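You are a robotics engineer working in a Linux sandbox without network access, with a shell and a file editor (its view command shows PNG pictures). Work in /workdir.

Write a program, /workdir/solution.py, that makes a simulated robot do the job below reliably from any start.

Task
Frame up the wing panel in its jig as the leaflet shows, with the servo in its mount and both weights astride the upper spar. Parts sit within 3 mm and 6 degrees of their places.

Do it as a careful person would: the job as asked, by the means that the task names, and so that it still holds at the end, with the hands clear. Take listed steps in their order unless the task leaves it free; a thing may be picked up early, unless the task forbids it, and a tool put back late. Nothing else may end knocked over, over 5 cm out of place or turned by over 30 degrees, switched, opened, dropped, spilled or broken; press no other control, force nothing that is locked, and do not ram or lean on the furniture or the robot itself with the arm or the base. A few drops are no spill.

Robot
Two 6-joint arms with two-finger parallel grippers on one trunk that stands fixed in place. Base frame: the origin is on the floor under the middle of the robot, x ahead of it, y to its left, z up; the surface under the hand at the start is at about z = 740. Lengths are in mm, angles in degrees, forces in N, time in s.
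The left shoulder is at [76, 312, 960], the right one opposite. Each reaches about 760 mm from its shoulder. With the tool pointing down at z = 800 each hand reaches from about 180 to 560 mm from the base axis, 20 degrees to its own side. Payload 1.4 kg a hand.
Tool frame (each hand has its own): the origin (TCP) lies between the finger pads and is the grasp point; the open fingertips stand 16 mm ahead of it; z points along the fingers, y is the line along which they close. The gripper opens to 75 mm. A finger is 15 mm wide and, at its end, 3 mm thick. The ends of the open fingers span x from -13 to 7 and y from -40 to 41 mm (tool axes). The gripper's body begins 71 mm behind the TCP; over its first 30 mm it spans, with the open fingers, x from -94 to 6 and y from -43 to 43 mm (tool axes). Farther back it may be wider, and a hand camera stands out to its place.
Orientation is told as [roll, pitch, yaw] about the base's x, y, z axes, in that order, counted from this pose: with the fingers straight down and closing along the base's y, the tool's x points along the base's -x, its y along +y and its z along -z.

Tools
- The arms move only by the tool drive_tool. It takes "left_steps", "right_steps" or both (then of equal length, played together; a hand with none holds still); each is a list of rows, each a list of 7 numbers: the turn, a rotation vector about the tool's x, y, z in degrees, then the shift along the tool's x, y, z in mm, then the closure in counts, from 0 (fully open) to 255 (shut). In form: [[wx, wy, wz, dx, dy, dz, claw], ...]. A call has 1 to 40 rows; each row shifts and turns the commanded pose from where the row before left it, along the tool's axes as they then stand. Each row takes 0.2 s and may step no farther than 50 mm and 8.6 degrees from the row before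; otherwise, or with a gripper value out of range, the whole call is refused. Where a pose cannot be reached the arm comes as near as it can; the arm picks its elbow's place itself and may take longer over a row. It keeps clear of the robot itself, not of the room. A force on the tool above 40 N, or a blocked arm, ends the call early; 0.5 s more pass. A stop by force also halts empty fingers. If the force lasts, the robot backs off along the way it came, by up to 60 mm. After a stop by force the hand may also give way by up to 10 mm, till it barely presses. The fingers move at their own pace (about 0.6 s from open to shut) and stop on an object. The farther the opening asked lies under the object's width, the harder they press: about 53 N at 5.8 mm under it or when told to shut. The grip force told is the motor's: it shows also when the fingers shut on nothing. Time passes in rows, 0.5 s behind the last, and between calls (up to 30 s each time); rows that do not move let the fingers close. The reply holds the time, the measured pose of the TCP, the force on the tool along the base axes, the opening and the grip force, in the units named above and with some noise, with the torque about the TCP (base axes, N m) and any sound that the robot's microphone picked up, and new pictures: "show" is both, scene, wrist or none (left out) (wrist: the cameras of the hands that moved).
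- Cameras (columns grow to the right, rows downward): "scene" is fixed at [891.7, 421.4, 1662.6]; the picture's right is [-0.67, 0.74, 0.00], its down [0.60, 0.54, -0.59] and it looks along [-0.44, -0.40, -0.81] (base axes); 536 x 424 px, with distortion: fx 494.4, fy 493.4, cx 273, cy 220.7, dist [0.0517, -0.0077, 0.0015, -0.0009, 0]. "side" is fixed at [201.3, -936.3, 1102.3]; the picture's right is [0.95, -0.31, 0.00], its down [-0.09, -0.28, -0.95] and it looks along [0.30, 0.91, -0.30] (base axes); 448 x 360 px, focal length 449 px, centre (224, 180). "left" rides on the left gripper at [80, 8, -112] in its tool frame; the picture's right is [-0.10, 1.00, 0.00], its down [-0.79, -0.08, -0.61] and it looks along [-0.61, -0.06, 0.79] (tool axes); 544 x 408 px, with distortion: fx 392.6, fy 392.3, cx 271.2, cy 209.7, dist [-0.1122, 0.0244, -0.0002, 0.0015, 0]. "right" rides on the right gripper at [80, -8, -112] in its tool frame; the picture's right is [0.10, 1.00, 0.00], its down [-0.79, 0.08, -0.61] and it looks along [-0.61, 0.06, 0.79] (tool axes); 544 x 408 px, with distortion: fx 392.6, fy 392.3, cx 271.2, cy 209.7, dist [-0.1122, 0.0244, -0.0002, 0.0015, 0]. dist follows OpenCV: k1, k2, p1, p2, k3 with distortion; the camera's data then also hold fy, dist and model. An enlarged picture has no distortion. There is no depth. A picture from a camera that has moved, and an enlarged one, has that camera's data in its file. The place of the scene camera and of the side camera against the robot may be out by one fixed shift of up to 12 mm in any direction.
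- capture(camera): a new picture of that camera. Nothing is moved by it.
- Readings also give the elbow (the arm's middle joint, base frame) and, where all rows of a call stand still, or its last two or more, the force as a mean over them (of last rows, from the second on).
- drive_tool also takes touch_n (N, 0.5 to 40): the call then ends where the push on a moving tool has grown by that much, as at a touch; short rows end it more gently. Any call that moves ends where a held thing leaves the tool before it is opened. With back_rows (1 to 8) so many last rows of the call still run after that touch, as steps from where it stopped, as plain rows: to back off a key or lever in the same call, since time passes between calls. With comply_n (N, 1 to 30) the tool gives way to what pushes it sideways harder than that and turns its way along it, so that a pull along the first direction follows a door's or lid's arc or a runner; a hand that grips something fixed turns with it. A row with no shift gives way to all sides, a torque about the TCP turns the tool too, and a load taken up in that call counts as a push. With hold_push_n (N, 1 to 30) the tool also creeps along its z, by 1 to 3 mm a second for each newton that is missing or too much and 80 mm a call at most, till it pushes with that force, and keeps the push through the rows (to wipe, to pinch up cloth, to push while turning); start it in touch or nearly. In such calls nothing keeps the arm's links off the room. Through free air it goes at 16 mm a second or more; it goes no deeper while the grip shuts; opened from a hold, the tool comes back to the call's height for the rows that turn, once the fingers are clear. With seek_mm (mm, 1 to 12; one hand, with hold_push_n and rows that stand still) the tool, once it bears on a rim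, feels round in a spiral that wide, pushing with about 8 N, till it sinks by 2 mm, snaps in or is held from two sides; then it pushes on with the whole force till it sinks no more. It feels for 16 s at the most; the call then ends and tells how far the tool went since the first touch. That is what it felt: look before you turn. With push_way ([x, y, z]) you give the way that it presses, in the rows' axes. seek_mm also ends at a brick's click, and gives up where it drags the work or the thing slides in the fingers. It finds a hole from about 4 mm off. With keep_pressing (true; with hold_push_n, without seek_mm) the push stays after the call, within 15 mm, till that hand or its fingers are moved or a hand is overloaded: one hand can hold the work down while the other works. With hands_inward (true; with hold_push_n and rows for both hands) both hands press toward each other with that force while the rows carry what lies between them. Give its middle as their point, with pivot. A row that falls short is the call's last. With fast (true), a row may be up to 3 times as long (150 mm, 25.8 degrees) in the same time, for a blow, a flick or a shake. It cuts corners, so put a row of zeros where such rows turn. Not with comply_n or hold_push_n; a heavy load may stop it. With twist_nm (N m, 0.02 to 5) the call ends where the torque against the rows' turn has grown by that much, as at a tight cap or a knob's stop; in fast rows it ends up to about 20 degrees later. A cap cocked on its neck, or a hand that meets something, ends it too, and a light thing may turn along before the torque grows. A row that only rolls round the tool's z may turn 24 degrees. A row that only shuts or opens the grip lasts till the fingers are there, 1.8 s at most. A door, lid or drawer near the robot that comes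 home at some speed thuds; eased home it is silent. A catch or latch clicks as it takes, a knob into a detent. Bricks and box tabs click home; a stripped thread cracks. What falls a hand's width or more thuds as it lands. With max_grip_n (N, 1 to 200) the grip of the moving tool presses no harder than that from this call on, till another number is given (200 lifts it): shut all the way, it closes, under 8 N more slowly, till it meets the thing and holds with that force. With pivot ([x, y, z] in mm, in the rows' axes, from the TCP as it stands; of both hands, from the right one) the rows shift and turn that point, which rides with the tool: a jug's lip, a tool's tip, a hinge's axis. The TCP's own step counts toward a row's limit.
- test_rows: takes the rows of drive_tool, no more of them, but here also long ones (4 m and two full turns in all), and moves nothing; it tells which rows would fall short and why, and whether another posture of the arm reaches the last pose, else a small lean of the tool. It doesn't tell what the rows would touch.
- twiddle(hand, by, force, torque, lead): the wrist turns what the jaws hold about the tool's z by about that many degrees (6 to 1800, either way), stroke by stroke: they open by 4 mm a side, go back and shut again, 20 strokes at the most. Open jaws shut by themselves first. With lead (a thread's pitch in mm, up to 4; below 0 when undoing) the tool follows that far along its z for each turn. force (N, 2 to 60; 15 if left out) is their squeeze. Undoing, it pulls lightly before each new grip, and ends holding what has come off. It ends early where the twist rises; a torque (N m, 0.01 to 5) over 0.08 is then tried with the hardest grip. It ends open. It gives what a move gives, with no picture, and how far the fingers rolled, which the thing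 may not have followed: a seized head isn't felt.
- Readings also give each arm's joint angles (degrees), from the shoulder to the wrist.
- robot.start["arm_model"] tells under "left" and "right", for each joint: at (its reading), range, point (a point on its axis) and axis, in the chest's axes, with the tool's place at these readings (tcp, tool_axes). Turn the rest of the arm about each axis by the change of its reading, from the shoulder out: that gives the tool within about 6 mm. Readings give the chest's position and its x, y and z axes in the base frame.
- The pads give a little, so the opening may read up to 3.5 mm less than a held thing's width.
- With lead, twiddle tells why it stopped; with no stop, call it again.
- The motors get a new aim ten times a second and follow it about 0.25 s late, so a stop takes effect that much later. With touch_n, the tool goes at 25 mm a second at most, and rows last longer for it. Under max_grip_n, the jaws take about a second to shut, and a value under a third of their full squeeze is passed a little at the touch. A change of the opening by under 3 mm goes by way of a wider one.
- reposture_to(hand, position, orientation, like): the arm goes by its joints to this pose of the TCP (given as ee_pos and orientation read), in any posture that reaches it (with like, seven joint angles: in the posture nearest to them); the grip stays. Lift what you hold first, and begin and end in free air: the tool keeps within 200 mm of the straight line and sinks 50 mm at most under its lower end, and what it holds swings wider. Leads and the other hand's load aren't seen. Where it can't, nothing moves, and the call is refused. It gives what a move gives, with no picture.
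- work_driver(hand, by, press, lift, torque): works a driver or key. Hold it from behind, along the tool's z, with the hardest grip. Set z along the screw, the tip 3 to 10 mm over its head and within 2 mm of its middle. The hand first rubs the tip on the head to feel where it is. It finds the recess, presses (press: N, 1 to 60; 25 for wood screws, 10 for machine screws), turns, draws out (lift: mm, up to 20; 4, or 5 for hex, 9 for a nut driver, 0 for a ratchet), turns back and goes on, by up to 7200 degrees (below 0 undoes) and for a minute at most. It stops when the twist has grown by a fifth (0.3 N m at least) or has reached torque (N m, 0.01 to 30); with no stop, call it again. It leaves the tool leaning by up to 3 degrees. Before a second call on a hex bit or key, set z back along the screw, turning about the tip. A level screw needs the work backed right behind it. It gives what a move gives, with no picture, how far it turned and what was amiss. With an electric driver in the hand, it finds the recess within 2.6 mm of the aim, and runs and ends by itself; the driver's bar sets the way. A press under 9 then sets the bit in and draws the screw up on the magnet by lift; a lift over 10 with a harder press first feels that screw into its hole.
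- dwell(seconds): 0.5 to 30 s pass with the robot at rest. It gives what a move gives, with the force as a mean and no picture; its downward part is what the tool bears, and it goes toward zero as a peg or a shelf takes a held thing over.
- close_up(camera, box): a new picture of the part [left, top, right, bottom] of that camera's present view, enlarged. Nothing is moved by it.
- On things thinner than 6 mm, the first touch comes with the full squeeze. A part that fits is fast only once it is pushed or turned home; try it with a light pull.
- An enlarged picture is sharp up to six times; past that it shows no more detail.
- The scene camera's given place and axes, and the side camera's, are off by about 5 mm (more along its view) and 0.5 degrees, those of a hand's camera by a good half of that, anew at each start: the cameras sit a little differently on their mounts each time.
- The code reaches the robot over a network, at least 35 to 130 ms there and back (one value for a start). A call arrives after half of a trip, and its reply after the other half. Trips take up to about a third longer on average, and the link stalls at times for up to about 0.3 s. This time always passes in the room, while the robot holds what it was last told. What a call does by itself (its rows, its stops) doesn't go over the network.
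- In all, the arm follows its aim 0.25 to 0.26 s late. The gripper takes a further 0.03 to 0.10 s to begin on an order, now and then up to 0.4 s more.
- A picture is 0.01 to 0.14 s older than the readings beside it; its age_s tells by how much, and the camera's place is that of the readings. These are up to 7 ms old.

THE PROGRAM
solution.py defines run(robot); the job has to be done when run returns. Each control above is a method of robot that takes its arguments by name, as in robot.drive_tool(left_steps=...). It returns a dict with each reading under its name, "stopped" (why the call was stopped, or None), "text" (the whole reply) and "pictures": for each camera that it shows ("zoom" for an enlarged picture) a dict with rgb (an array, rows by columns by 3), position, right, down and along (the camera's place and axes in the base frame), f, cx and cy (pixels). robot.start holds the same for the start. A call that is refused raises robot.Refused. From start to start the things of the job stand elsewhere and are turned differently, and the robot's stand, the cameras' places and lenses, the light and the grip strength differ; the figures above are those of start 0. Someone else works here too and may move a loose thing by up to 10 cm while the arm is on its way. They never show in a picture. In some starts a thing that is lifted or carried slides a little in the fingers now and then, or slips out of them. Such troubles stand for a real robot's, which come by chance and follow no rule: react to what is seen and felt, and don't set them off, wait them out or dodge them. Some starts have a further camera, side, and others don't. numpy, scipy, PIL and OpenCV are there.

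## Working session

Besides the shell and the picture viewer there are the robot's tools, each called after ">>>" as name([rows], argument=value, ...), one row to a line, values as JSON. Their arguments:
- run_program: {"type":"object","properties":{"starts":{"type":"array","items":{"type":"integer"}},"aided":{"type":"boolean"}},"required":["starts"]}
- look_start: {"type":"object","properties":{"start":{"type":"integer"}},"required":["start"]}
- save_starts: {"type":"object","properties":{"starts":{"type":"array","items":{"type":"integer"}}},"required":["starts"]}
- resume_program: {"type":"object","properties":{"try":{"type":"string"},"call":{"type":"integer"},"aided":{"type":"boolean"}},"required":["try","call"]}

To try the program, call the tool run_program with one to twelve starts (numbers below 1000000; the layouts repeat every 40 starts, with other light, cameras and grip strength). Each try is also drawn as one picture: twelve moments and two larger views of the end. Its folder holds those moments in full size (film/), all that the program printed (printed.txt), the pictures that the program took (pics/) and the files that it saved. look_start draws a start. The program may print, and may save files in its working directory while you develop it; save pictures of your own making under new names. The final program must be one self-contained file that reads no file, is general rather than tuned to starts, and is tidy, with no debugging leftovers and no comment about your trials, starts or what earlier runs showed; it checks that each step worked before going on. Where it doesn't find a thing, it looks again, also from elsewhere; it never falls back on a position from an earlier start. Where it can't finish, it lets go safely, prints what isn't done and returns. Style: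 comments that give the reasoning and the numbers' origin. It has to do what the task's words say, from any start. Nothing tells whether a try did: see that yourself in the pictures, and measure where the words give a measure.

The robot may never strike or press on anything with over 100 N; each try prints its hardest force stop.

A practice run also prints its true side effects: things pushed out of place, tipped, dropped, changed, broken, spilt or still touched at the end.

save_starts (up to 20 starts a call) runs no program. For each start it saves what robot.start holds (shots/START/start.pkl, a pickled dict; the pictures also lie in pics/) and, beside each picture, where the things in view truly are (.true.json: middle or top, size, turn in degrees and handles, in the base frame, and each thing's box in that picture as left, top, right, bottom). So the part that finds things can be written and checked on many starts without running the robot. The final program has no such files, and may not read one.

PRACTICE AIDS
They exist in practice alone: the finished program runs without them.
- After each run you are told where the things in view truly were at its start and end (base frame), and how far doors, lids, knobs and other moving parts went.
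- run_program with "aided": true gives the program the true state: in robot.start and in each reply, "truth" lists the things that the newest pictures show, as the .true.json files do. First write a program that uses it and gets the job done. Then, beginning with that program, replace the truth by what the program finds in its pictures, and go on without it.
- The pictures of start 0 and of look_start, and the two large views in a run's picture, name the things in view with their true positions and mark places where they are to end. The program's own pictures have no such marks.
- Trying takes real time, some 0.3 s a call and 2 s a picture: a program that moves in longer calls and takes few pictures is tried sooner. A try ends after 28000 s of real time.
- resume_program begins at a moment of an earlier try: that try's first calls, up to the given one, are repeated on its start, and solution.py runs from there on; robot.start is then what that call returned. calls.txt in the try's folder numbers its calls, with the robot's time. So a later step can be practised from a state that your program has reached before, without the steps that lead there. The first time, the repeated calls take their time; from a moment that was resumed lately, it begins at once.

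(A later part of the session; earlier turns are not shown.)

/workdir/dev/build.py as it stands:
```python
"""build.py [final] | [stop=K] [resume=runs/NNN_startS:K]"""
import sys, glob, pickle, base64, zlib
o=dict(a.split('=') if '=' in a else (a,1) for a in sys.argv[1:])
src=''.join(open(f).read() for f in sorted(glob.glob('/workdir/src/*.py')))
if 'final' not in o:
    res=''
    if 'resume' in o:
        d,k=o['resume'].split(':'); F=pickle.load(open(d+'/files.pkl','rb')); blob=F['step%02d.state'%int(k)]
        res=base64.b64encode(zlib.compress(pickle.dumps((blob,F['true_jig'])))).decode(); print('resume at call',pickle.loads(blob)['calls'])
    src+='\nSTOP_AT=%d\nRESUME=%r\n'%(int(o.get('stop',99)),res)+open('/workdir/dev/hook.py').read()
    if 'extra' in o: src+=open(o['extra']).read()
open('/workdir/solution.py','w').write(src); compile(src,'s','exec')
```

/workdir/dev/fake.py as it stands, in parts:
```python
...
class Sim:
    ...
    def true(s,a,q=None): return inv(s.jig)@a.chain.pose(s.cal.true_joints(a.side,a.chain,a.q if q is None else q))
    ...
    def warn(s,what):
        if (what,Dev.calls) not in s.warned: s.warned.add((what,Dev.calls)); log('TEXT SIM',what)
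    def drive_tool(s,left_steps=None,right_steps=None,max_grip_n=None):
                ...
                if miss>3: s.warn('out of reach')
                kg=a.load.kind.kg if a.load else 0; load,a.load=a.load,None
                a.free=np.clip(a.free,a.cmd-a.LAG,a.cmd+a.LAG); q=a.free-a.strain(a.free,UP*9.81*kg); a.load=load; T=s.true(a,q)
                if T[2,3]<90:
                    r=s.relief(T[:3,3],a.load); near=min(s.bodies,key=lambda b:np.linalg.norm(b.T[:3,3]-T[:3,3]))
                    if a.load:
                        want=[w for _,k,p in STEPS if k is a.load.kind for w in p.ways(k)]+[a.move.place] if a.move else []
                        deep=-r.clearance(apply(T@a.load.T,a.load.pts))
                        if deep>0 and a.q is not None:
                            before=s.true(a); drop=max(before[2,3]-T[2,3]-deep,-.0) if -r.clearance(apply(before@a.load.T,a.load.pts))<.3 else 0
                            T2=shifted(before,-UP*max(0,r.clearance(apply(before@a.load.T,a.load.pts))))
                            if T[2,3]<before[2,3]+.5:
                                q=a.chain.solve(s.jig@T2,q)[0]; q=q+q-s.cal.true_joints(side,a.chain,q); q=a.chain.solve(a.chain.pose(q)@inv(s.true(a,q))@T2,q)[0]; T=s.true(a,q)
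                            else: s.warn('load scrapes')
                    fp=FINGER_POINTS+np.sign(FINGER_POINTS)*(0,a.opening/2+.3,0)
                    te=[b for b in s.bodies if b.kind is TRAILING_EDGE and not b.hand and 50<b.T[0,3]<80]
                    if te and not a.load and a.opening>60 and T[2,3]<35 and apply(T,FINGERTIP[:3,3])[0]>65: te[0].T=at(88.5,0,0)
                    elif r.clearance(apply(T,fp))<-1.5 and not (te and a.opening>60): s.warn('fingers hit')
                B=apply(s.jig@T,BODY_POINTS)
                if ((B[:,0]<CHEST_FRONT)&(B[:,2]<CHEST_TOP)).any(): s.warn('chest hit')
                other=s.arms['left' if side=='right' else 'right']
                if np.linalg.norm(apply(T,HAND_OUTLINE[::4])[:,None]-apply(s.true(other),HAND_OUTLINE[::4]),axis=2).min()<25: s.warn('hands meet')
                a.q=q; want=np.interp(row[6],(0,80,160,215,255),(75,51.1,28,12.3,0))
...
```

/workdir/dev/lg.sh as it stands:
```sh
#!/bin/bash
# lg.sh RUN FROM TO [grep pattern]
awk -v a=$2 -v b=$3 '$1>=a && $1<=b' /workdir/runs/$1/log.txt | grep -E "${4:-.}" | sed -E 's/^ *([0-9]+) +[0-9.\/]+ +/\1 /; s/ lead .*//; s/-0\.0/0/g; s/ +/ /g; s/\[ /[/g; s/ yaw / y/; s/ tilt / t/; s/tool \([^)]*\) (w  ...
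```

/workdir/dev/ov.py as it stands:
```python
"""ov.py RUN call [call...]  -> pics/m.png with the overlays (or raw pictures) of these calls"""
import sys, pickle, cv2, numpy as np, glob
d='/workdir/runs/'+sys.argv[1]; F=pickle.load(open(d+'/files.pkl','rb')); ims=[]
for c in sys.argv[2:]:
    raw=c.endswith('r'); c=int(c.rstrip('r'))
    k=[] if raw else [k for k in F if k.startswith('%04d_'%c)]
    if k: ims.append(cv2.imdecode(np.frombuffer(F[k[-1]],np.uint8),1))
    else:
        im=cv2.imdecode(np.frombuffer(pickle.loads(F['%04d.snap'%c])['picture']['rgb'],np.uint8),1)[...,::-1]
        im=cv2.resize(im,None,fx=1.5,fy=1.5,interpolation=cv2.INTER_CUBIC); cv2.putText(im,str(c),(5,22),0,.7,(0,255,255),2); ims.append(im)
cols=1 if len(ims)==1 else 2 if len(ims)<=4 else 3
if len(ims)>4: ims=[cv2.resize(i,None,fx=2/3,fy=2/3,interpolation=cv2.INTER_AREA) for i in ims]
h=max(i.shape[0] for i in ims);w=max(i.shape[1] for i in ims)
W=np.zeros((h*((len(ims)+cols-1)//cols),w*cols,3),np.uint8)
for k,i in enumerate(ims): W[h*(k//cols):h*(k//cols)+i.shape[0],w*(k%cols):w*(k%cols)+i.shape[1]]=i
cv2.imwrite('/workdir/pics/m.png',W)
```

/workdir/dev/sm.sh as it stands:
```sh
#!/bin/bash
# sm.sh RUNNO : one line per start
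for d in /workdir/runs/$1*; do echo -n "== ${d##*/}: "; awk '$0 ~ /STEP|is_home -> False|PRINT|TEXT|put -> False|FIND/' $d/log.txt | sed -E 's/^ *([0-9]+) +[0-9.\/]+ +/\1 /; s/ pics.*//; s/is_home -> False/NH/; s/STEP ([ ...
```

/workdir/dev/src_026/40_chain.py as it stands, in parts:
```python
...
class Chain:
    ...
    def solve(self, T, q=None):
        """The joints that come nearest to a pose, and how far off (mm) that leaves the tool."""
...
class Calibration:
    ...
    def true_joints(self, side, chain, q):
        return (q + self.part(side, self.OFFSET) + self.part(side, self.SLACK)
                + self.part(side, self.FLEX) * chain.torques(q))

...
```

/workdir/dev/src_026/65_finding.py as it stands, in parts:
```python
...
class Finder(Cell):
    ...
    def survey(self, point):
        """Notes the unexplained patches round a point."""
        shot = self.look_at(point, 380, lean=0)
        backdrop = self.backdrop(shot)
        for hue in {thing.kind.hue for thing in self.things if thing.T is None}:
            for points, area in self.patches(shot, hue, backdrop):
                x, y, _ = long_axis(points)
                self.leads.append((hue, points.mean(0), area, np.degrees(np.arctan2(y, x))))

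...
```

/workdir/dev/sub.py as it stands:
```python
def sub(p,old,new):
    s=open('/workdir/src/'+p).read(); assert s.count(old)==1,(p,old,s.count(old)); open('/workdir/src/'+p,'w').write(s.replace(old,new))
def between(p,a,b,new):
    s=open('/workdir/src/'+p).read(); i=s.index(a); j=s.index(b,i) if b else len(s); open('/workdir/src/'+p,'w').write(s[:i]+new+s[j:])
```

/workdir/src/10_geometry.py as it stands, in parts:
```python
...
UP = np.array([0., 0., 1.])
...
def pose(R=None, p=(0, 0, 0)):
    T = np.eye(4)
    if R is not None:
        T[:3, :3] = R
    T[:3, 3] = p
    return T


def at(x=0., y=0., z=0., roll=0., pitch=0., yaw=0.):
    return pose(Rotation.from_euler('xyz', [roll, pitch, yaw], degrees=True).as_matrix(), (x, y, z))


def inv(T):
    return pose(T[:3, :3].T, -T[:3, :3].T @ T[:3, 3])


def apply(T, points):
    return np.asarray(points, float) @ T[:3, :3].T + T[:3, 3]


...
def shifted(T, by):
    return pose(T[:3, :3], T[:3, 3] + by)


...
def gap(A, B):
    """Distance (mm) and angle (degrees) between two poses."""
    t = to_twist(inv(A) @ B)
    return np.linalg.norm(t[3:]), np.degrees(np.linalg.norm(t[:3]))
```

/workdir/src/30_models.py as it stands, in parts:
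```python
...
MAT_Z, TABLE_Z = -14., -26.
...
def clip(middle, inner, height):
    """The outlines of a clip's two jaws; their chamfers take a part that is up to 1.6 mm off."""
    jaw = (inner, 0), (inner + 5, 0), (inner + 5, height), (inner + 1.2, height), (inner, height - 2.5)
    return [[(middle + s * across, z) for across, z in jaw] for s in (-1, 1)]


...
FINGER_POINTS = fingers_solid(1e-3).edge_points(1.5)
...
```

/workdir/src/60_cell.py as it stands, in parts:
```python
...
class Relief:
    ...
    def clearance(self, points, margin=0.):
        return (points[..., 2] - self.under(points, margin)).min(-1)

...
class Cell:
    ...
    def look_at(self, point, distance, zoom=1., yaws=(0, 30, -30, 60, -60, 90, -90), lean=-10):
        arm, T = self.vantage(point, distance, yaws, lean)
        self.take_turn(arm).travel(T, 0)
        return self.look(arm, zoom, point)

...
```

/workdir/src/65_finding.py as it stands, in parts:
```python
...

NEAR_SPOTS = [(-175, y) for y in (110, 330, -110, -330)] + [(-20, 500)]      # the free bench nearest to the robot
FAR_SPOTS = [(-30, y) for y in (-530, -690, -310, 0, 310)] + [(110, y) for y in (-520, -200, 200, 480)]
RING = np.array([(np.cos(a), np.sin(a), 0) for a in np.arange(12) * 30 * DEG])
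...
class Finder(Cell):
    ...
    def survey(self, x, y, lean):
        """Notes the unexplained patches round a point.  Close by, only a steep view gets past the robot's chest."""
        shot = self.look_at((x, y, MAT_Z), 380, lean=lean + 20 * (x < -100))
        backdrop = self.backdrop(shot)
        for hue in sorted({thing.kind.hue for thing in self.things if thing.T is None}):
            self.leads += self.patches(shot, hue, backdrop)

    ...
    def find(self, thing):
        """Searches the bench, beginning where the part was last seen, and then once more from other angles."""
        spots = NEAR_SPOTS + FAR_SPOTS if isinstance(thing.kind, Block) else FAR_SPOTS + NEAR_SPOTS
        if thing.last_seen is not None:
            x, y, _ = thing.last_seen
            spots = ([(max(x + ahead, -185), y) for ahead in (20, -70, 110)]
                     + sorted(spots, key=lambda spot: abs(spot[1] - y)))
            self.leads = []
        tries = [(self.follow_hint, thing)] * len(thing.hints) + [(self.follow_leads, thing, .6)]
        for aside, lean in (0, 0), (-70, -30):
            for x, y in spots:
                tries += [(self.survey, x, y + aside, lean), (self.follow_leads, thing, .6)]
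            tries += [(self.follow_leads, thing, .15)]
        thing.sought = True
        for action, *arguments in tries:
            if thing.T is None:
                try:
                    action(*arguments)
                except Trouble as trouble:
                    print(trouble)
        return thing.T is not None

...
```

```bash
cd /workdir && python3 - <<'EOF'
s=open('dev/fake.py').read()
a=s.index("                        if deep>0 and a.q is not None:"); b=s.index("                    fp=FINGER_POINTS")
s=s[:a]+'''                        before=s.true(a); pen=lambda P:-r.clearance(apply(P@a.load.T,a.load.pts))
                        if deep>0 and gap(before,T)[0]<25:
                            P=pose(T[:3,:3],apply(before@a.load.T,(0,0,0))-T[:3,:3]@a.load.T[:3,3]); lim=max(pen(before),0)+.05
                            P=min((shifted(P,d) for d in product((0,-.7,.7),(0,-.7,.7),(0,.5,1))),key=lambda Q:max(pen(Q),lim))
                            for it in range(40):
                                for ax in np.eye(3):
                                    Q=shifted(P,ax*np.clip((T-P)[:3,3]@ax,-.4,.4))
                                    if pen(Q)<=lim: P=Q
                            q=a.chain.solve(s.jig@P,q)[0]; q=q+q-s.cal.true_joints(side,a.chain,q); q=a.chain.solve(a.chain.pose(q)@inv(s.true(a,q))@P,q)[0]; T=s.true(a,q)
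                        elif deep>0: s.warn('load scrapes')
'''+s[b:]
open('dev/fake.py','w').write(s)
EOF
(timeout 500 python3 dev/fake.py 467 -60 name=0 seed=3 skip=15 side=1 > /tmp/f0.txt 2>&1 & timeout 500 python3 dev/fake.py 417 -110 name=1 seed=2 skip=15 weight=-222,30,-13,90,0,30 > /tmp/f1.txt 2>&1; wait); cat /tmp/f0.txt /tmp/f1.txt; dev/sm.sh fake | cut -c1-600
```

```text
[364] The panel is framed up.
calls 364 pics 192 t 751 real 78
in place: 19 of 19
[361] the fingers did not close on the weight
[371] the fingers did not close on the weight
[380] the weight is not seen in the fingers
[384] the weight is not seen in the fingers
[420] the fingers did not close on the weight
[430] the fingers did not close on the weight
[439] the weight is not seen in the fingers
[443] the weight is not seen in the fingers
[476] the weight is not seen in the fingers
[477] the weight would not go in
[483] Not done: weight by the root, weight by the tip
calls 483 pics 234 t 1156 real 110
in place: 17 of 19
== fake0: 21 S15;21 FIND;29 FIND;31 FIND;33 FIND;72 TEXT SIM load scrapes;72 TEXT SIM fingers hit;74 NH;75 TEXT SIM fingers hit;77 NH;81 TEXT SIM load scrapes;81 TEXT SIM fingers hit;83 NH;84 TEXT SIM fingers hit;89 S16;126 TEXT SIM load scrapes;126 TEXT SIM fingers hit;128 NH;134 S17;149 NH;152 NH;157 NH;160 NH;165 NH;168 NH;173 NH;176 NH;176 put -> False;200 NH;203 NH;208 NH;211 NH;216 NH;217 TEXT SIM fingers hit;219 NH;220 TEXT SIM fingers hit;224 NH;227 NH;227 put -> False;251 NH;254 NH;259 NH;262 NH;267 NH;270 NH;276 NH;279 NH;279 put -> False;305 NH;308 NH;314 NH;315 TEXT SIM fingers hit
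== fake1: 21 S15;21 FIND;29 FIND;32 FIND;34 FIND;152 TEXT SIM fingers hit;152 TEXT SIM load scrapes;154 NH;155 TEXT SIM fingers hit;157 NH;161 TEXT SIM fingers hit;161 TEXT SIM load scrapes;163 NH;164 TEXT SIM fingers hit;169 S16;180 TEXT SIM load scrapes;180 TEXT SIM fingers hit;182 NH;183 TEXT SIM fingers hit;185 NH;189 TEXT SIM load scrapes;189 TEXT SIM fingers hit;191 NH;192 TEXT SIM fingers hit;197 S17;210 NH;211 TEXT SIM fingers hit;213 NH;214 TEXT SIM fingers hit;218 NH;221 NH;226 NH;227 TEXT SIM fingers hit;229 NH;230 TEXT SIM fingers hit;234 NH;237 NH;237 put -> False;261 NH;262 TEXT 
```

```bash
cd /workdir && dev/lg.sh fake0 30 89 'PLAN|play|load side|NUDGE|is_home ->|PRINT|SIM|leads|ident' | cut -c1-170 | tail -42; dev/lg.sh fake0 134 153 'PLAN|play|load side|NUDGE|is_home ->|PRINT|SIM' | cut -c1-150;  dev/lg.sh fake1 21 135 'leads|ident|PLAN' | cut -c1-150 | awk 'NR<12 || /ident|PLAN/'
```

```text
44 play l 8 tool (-162.2 306.1 5.5|-0.3 0.2 -32.6) w 47.9 F [0 0 0] 
46 play l 3 tool (-162.3 306.1 5.5|-0.3 0.2 -32.6) w 31.6 F [0 0 0] 
47 play l 32 w 31.6 F [0 0 0] held (-150.2 44.9 37.0|0 0.0 0)
49 load side T 1.00 87 [87|87] (-150.1 44.3 36.7|-0.1 -0.2 -0.1) slid [0. -0.3 0.2] TRUE [-150.2 44.4 42.2] y-180 t0 off [-0.1 0.1 -0. ]
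50 play l 23 w 31.6 F [0 0 0] held (-150.0 45.1 -7.0|0.0 0.0 0.0)
52 play l 11 w 31.6 F [0 0 0] held (-154.4 48.4 -13.4|0.6 1.1 0.0)
53 play l 3 tool (-155.3 51.7 1.4|-1.6 1.2 -90.0) w 47.9 F [0 0 0] 
54 play l 8 tool (-155.3 51.7 31.4|-1.6 1.2 -90.0) w 47.9 F [0 0 0] 
57 play l 48 tool (-175.4 36.5 88.5|0.1 -10.0 35.0) w 0.0 F [0 0 0] 
58 PLAN mount right tip [0. 0.2 6. ] from (-155.7 46.3 7.6|0.2 -9.8 90.2) to (5.0 -23.1 31.5|0.0 -10.0 90.0) cost 4.2 final T open 48 37
60 play l 47 tool (-149.8 400.1 169.9|0 -40.0 -43.0) w 75.0 F [0 0 0] 
62 play r 38 tool (-155.6 46.4 24.0|0.2 -9.9 90.2) w 47.9 F [0 0 0] 
64 play r 8 tool (-155.8 45.5 7.6|0.2 -10.8 90.1) w 47.9 F [0 0 0] 
66 play r 3 tool (-155.8 45.9 7.3|0.2 -10.8 90.1) w 31.6 F [0 0 0] 
67 play r 26 w 31.6 F [0 0 0] held (5.0 -19.4 37.3|0 0 0)
69 load side T 1.00 25 [25|25] (5.0 -19.3 37.5|0.1 -0.2 0) slid [-0.1 -0.1 0.2] TRUE [5.1 -19.4 42.9] y-180 t0 off [0.1 -0.1 -0.1]
70 play r 7 w 31.6 F [0 0 0] held (7.9 -16.1 25.8|5.8 -5.9 -0.3)
72 TEXT SIM load scrapes
72 TEXT SIM fingers hit
72 play r 27 w 31.6 F [0 0 0] held (-2.4 -23.9 4.1|-1.2 1.7 -0.2)
74 load side False 1.00 11 [11|11] (-2.3 -23.8 4.0|-1.2 1.7 -0.2) slid [0. -0. -0.] TRUE [-2.1 -23.8 9.6] y180 t2 off [0.1 -0.1 0.1]
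74 is_home -> False
74 NUDGE
75 TEXT SIM fingers hit
75 play r 24 w 31.6 F [0 0 0] held (1.3 -20.2 6.7|-0.4 0.8 0.0)
77 load side T 0.97 57 [55|51] (1.3 -19.4 7.0|-0.8 0.8 0.0) slid [0.4 -0.9 -0.2] TRUE [1.4 -20.3 12.2] y-180 t1 off [0. -1. -0.3]
77 is_home -> False
78 play r 6 w 31.6 F [0 0 0] held (1.3 -19.4 24.5|-0.8 0.8 0.0)
79 play r 7 w 31.6 F [0 0 0] held (7.8 -16.2 25.8|5.8 -5.9 -0.3)
81 TEXT SIM load scrapes
81 TEXT SIM fingers hit
81 play r 27 w 31.6 F [0 0 0] held (-2.4 -24.0 3.1|-1.2 1.7 -0.3)
83 load side False 0.00 0 [-0|-0] (-2.3 -24.0 3.2|-1.2 1.4 -0.4) slid [0. 0. -0.] TRUE [-2.2 -25. 8.3] y180 t2 off [-0. -1.1 -0.4]
83 is_home -> False
83 NUDGE
84 TEXT SIM fingers hit
84 play r 24 w 31.6 F [0 0 0] held (4.0 -20.7 6.6|-0.4 0.7 0)
86 load side T 0.87 34 [29|29] (3.9 -21.7 6.2|-0.1 1.1 0.1) slid [-0.3 1.1 0.1] TRUE [4.1 -21.7 11.7] y-180 t1 off [0.1 0. -0. ]
86 is_home -> T
87 play r 3 tool (4.7 -24.8 30.4|0.8 -10.9 89.9) w 37.0 F [0 0 0] 
88 play r 8 tool (4.7 -24.8 60.3|0.9 -10.9 89.9) w 37.0 F [0 0 0] 
89 PLAN servo left tip [-0.8 0. 14.5] from (-156.5 119.0 8.0|0.2 24.9 -139.1) to (-150.0 58.3 11.5|0 -48.0 -90.0) cost 6.6 final False open 48 48
134 PLAN weight left tip [-0. -1. 12.2] from (-164.7 -44.3 12.8|-0.1 -20.1 -84.2) to (-25.0 100.9 44.7|0.0 -20.0 -90.0) cost 1.2 final T open 52 52
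135 play r 30 tool (-150.0 -400.0 170.2|0 -40.0 43.0) w 75.0 F [0 0 0] 
137 play l 33 tool (-164.8 -44.6 39.2|-0.2 -20.2 -84.1) w 52.0 F [0 0 0] 
139 play l 12 tool (-165.1 -44.5 12.6|0 -20.5 -84.1) w 52.0 F [0 0 0] 
141 play l 3 tool (-168.4 -38.6 13.2|-0.7 -19.0 -83.8) w 35.6 F [0 0 0] 
142 play l 25 w 35.6 F [0 0 0] held (-25.4 95.3 40.9|0.1 0.1 0.0)
144 load side T 1.00 83 [83|83] (-25.5 100.9 41.6|2.6 0.2 0) slid [2.5 4.5 -2.1] TRUE [-25.4 101.8 54.3] y0 t2 off [0.1 1.5 -0.3]
145 play l 7 w 35.6 F [0 0 0] held (-25.2 95.2 30.8|0.0 0.0 0)
147 play l 15 w 35.6 F [0 0 0] held (-37.0 103.6 18.9|2.1 2.7 0.0)
149 load side T 1.00 51 [51|51] (-37.1 104.9 18.9|2.3 3.0 -0.5) slid [0.2 1.1 -0.5] TRUE [-36.5 104.8 31.8] y0 t3 off [-0. 0.4 -0.1]
149 is_home -> False
149 NUDGE
150 play l 21 w 35.6 F [0 0 0] held (-26.6 103.9 9.5|2.1 2.7 -0.1)
152 load side T 1.00 37 [37|37] (-26.5 104.0 9.7|2.0 2.7 0.0) slid [-0.1 -0. -0.1] TRUE [-26. 103.9 22.4] y0 t3 off [-0.1 0.4 -0.3]
152 is_home -> False
153 play l 18 w 35.6 F [0 0 0] held (-25.0 95.5 30.8|0.0 0.1 0.1)
23 leads [('brass', [-159.0, -23.0], 1478, 49), ('dark', [-168.0, 100.0], 389, 34), ('red', [-174.0, 306.0], 1545, 48)]
29 identify mount margin T 1 9 1.00 264 (-172.5 305.8 -13.9|-0.1 -0.2 19.8) TRUE [-172.5 305.7 -8.5] y-160 t0 off [0.1 -0.1 -0.1]
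32 identify servo margin T 1 10 0.95 219 (-169.2 99.7 -13.9|0.2 0.1 56.5) TRUE [-169. 99.6 -0.6] y57 t0 off [0.1 -0. -0.1]
34 identify weight margin T 1 9 0.99 171 (-162.5 -18.5 -13.9|-0.1 -0.1 60.9) TRUE [-162.7 -18.6 -1. ] y61 t0 off [-0.2 -0.1 -0.1]
36 leads []
38 leads []
43 leads [('brass', [-195.0, 21.0], 57, 13)]
45 leads [('brass', [-195.0, 21.0], 57, 13)]
49 leads [('brass', [-195.0, 21.0], 57, 13)]
53 leads [('brass', [-195.0, 21.0], 57, 13)]
55 leads [('brass', [-195.0, 21.0], 57, 13)]
120 PLAN mount left tip [0. 0. 3.] from (-173.1 307.2 5.1|0.2 -0.1 -70.2) to (-150.0 166.5 5.0|0.0 0.0 -90.0) cost 0.6 final False open 48 48
```

```bash
cd /workdir && python3 - <<'EOF'
s=open('dev/fake.py').read()
a=s.index("                        before=s.true(a); pen=lambda"); b=s.index("                    fp=FINGER_POINTS")
s=s[:a]+'''                        snug=[w for w in want if w.snug and np.linalg.norm((w.T-s.true(a)@a.load.T)[:2,3])<7 and gap(w.T,T@a.load.T)[1]<22]
                        if deep>0:
                            before=s.true(a); T2=shifted(before,-UP*max(0,r.clearance(apply(before@a.load.T,a.load.pts))))
                            if snug: T2=shifted(snug[0].T,UP*max(0,(T@a.load.T-snug[0].T)[2,3]))@inv(a.load.T)
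                            if T[2,3]<before[2,3]+.5 or snug:
                                q=a.chain.solve(s.jig@T2,q)[0]; q=q+q-s.cal.true_joints(side,a.chain,q); q=a.chain.solve(a.chain.pose(q)@inv(s.true(a,q))@T2,q)[0]; T=s.true(a,q)
                            else: s.warn('load scrapes')
'''+s[b:]
open('dev/fake.py','w').write(s)
EOF
python3 dev/ov.py fake1 23r 38r; dev/lg.sh fake1 21 40 'play' | cut -c1-150
```

```text
22 play r 31 tool (-239.7 103.7 225.0|0 0 0.0) w 0.0 F [0 0 0] 
25 play r 53 tool (-150.3 -399.9 169.9|0.1 -40.0 42.9) w 75.0 F [0 0 0] 
27 play l 26 tool (-176.9 306.0 83.5|0 0 0) w 0.0 F [0 0 0] 
30 play l 14 tool (-170.6 99.2 83.8|0 0 0.0) w 0.0 F [0 0 0] 
33 play l 17 tool (-162.4 -22.9 83.5|0.0 0 0.0) w 0.0 F [0 0 0] 
35 play l 16 tool (-239.1 115.7 224.1|0.0 0.0 0.0) w 0.0 F [0 0 0] 
37 play l 14 tool (-239.2 335.6 224.1|0.0 0 0) w 0.0 F [0 0 0] 
39 play l 25 tool (-149.9 400.0 170.1|0.0 -40.1 -43.0) w 75.0 F [0 0 0] 
```

View /workdir/pics/m.png

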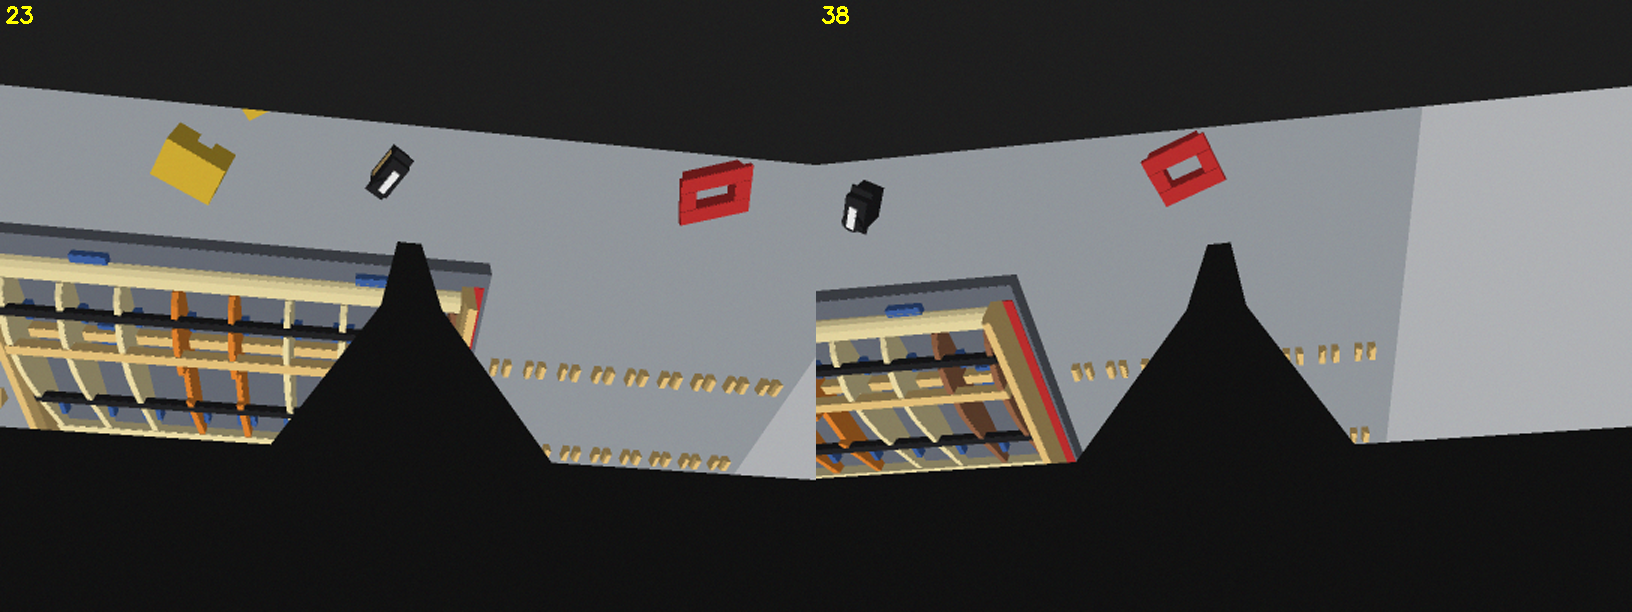

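```bash
cd /workdir && cat > /tmp/e.py <<'EOF'
exec(open('/workdir/dev/sub.py').read())
F='65_finding.py'
between(F,'NEAR_SPOTS = ','FAR_SPOTS = ','''# Points to look at.  The bench's near edge has its own, since the robot's chest may hide it from the others.
NEAR_SPOTS = ([(-165, y) for y in (110, 330, -110, -330)] + [(-20, 500)]
              + [(-220, y) for y in (0, 150, -150, 300, -300, 450)])
''')
sub(F,'''        """Notes the unexplained patches round a point.  Close by, only a steep view gets past the robot's chest."""
        shot = self.look_at((x, y, MAT_Z), 380, lean=lean + 20 * (x < -100))
''','''        """Notes the unexplained patches round a point."""
        shot = self.look_at((x, y, MAT_Z), 380, lean=lean)
''')
sub(F,"(max(x + ahead, -185), y)","(max(x + ahead, -220), y)")
EOF
python3 /tmp/e.py; (timeout 500 python3 dev/fake.py 467 -60 name=0 seed=3 skip=15 side=1 > /tmp/f0.txt 2>&1 & timeout 500 python3 dev/fake.py 417 -110 name=1 seed=2 skip=15 weight=-222,30,-13,90,0,30 > /tmp/f1.txt 2>&1; wait); cat /tmp/f0.txt /tmp/f1.txt; dev/sm.sh fake | cut -c1-600;  dev/lg.sh fake1 21 335 'leads|ident|PLAN' | cut -c1-150 
```

```text
[157] The panel is framed up.
calls 157 pics 77 t 352 real 41
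in place: 19 of 19
[178] The panel is framed up.
calls 178 pics 87 t 393 real 51
in place: 19 of 19
== fake0: 21 S15;21 FIND;29 FIND;31 FIND;33 FIND;73 S16;109 TEXT SIM fingers hit;111 S17;129 S18;157 The panel is framed up.;
== fake1: 21 S15;21 FIND;29 FIND;32 FIND;34 FIND;86 TEXT SIM fingers hit;87 TEXT SIM fingers hit;88 S16;103 TEXT SIM fingers hit;105 S17;122 S18;128 TEXT SIM load scrapes;128 TEXT SIM out of reach;178 The panel is framed up.;
23 leads [('brass', [-197.0, 18.0], 87, 15), ('brass', [-160.0, -22.0], 1476, 51), ('dark', [-168.0, 100.0], 384, 34), ('red', [-173.0, 306.0], 1541, 
29 identify mount margin T 1 9 1.00 263 (-172.7 305.8 -13.9|0.2 0.1 19.7) TRUE [-172.5 305.7 -8.5] y-160 t0 off [0.2 -0.1 -0.1]
32 identify servo margin T 1 10 0.94 219 (-169.0 99.7 -13.9|-0.2 -0.2 56.6) TRUE [-169. 99.6 -0.6] y57 t0 off [0.1 -0.1 -0.1]
34 identify weight margin T 1 9 1.00 172 (-162.6 -18.4 -13.9|0.2 -0.1 60.9) TRUE [-162.7 -18.6 -1. ] y61 t0 off [-0.2 -0.2 -0.1]
36 leads [('brass', [-197.0, 18.0], 87, 15), ('brass', [-197.0, 17.0], 68, 13)]
38 leads [('brass', [-197.0, 18.0], 87, 15), ('brass', [-197.0, 17.0], 68, 13)]
43 leads [('brass', [-197.0, 18.0], 87, 15), ('brass', [-197.0, 17.0], 68, 13), ('brass', [-196.0, 21.0], 79, 14)]
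45 leads [('brass', [-197.0, 18.0], 87, 15), ('brass', [-197.0, 17.0], 68, 13), ('brass', [-196.0, 21.0], 79, 14)]
49 leads [('brass', [-197.0, 18.0], 87, 15), ('brass', [-197.0, 17.0], 68, 13), ('brass', [-196.0, 21.0], 79, 14)]
52 leads [('brass', [-197.0, 18.0], 87, 15), ('brass', [-197.0, 17.0], 68, 13), ('brass', [-196.0, 21.0], 79, 14), ('brass', [-217.0, 17.0], 801, 40)]
55 identify weight margin T 1 10 1.00 132 (-222.5 30.5 -5.0|83.9 -7.9 30.0) TRUE [-215.5 18.7 -13. ] y30 t90 off [0.7 -0.5 -9.4]
55 PLAN mount left tip [0. 0. 3.] from (-173.1 307.2 5.1|-0.1 0.2 -70.3) to (-150.0 166.5 5.0|0.0 0.0 -90.0) cost 0.6 final False open 48 48
69 PLAN mount right tip [0. 0.2 6. ] from (-150.1 160.9 7.6|-0.2 -10.0 90.1) to (5.0 -23.1 31.5|0.0 -10.0 90.0) cost 4.0 final T open 48 37
88 PLAN servo right tip [0. 0.4 18.6] from (-167.2 98.4 20.5|0.2 14.8 -33.3) to (5.0 -21.3 40.1|0.0 15.0 -90.0) cost 4.2 final T open 28 28
105 PLAN weight right tip [0.7 0. 14.1] from (-164.2 -21.6 15.6|0.2 -10.1 60.9) to (-28.6 95.0 47.6|0.0 -10.0 0.0) cost 1.1 final T open 42 42
122 PLAN weight right tip [9.1 -2.3 13. ] from (-202.5 28.5 9.7|-7.1 31.8 25.5) to (-150.0 -86.8 9.9|0 40.0 90.0) cost 5.9 final False open 42 42
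139 PLAN weight right tip [-0. -2.7 13.7] from (-143.9 -105.8 11.4|0.1 25.0 0.0) to (-150.0 -55.1 11.7|0 -48.0 90.0) cost 5.0 final False open 52 52
154 PLAN weight right tip [0. 0. 12.] from (-150.3 -46.4 14.1|0.2 -0.1 90.1) to (-25.0 -134.5 46.0|0.0 0.0 90.0) cost 0.6 final T open 52 52
```

```bash
cd /workdir && python3 dev/build.py && cp -r src dev/src_027
```

```text
(no output)
```

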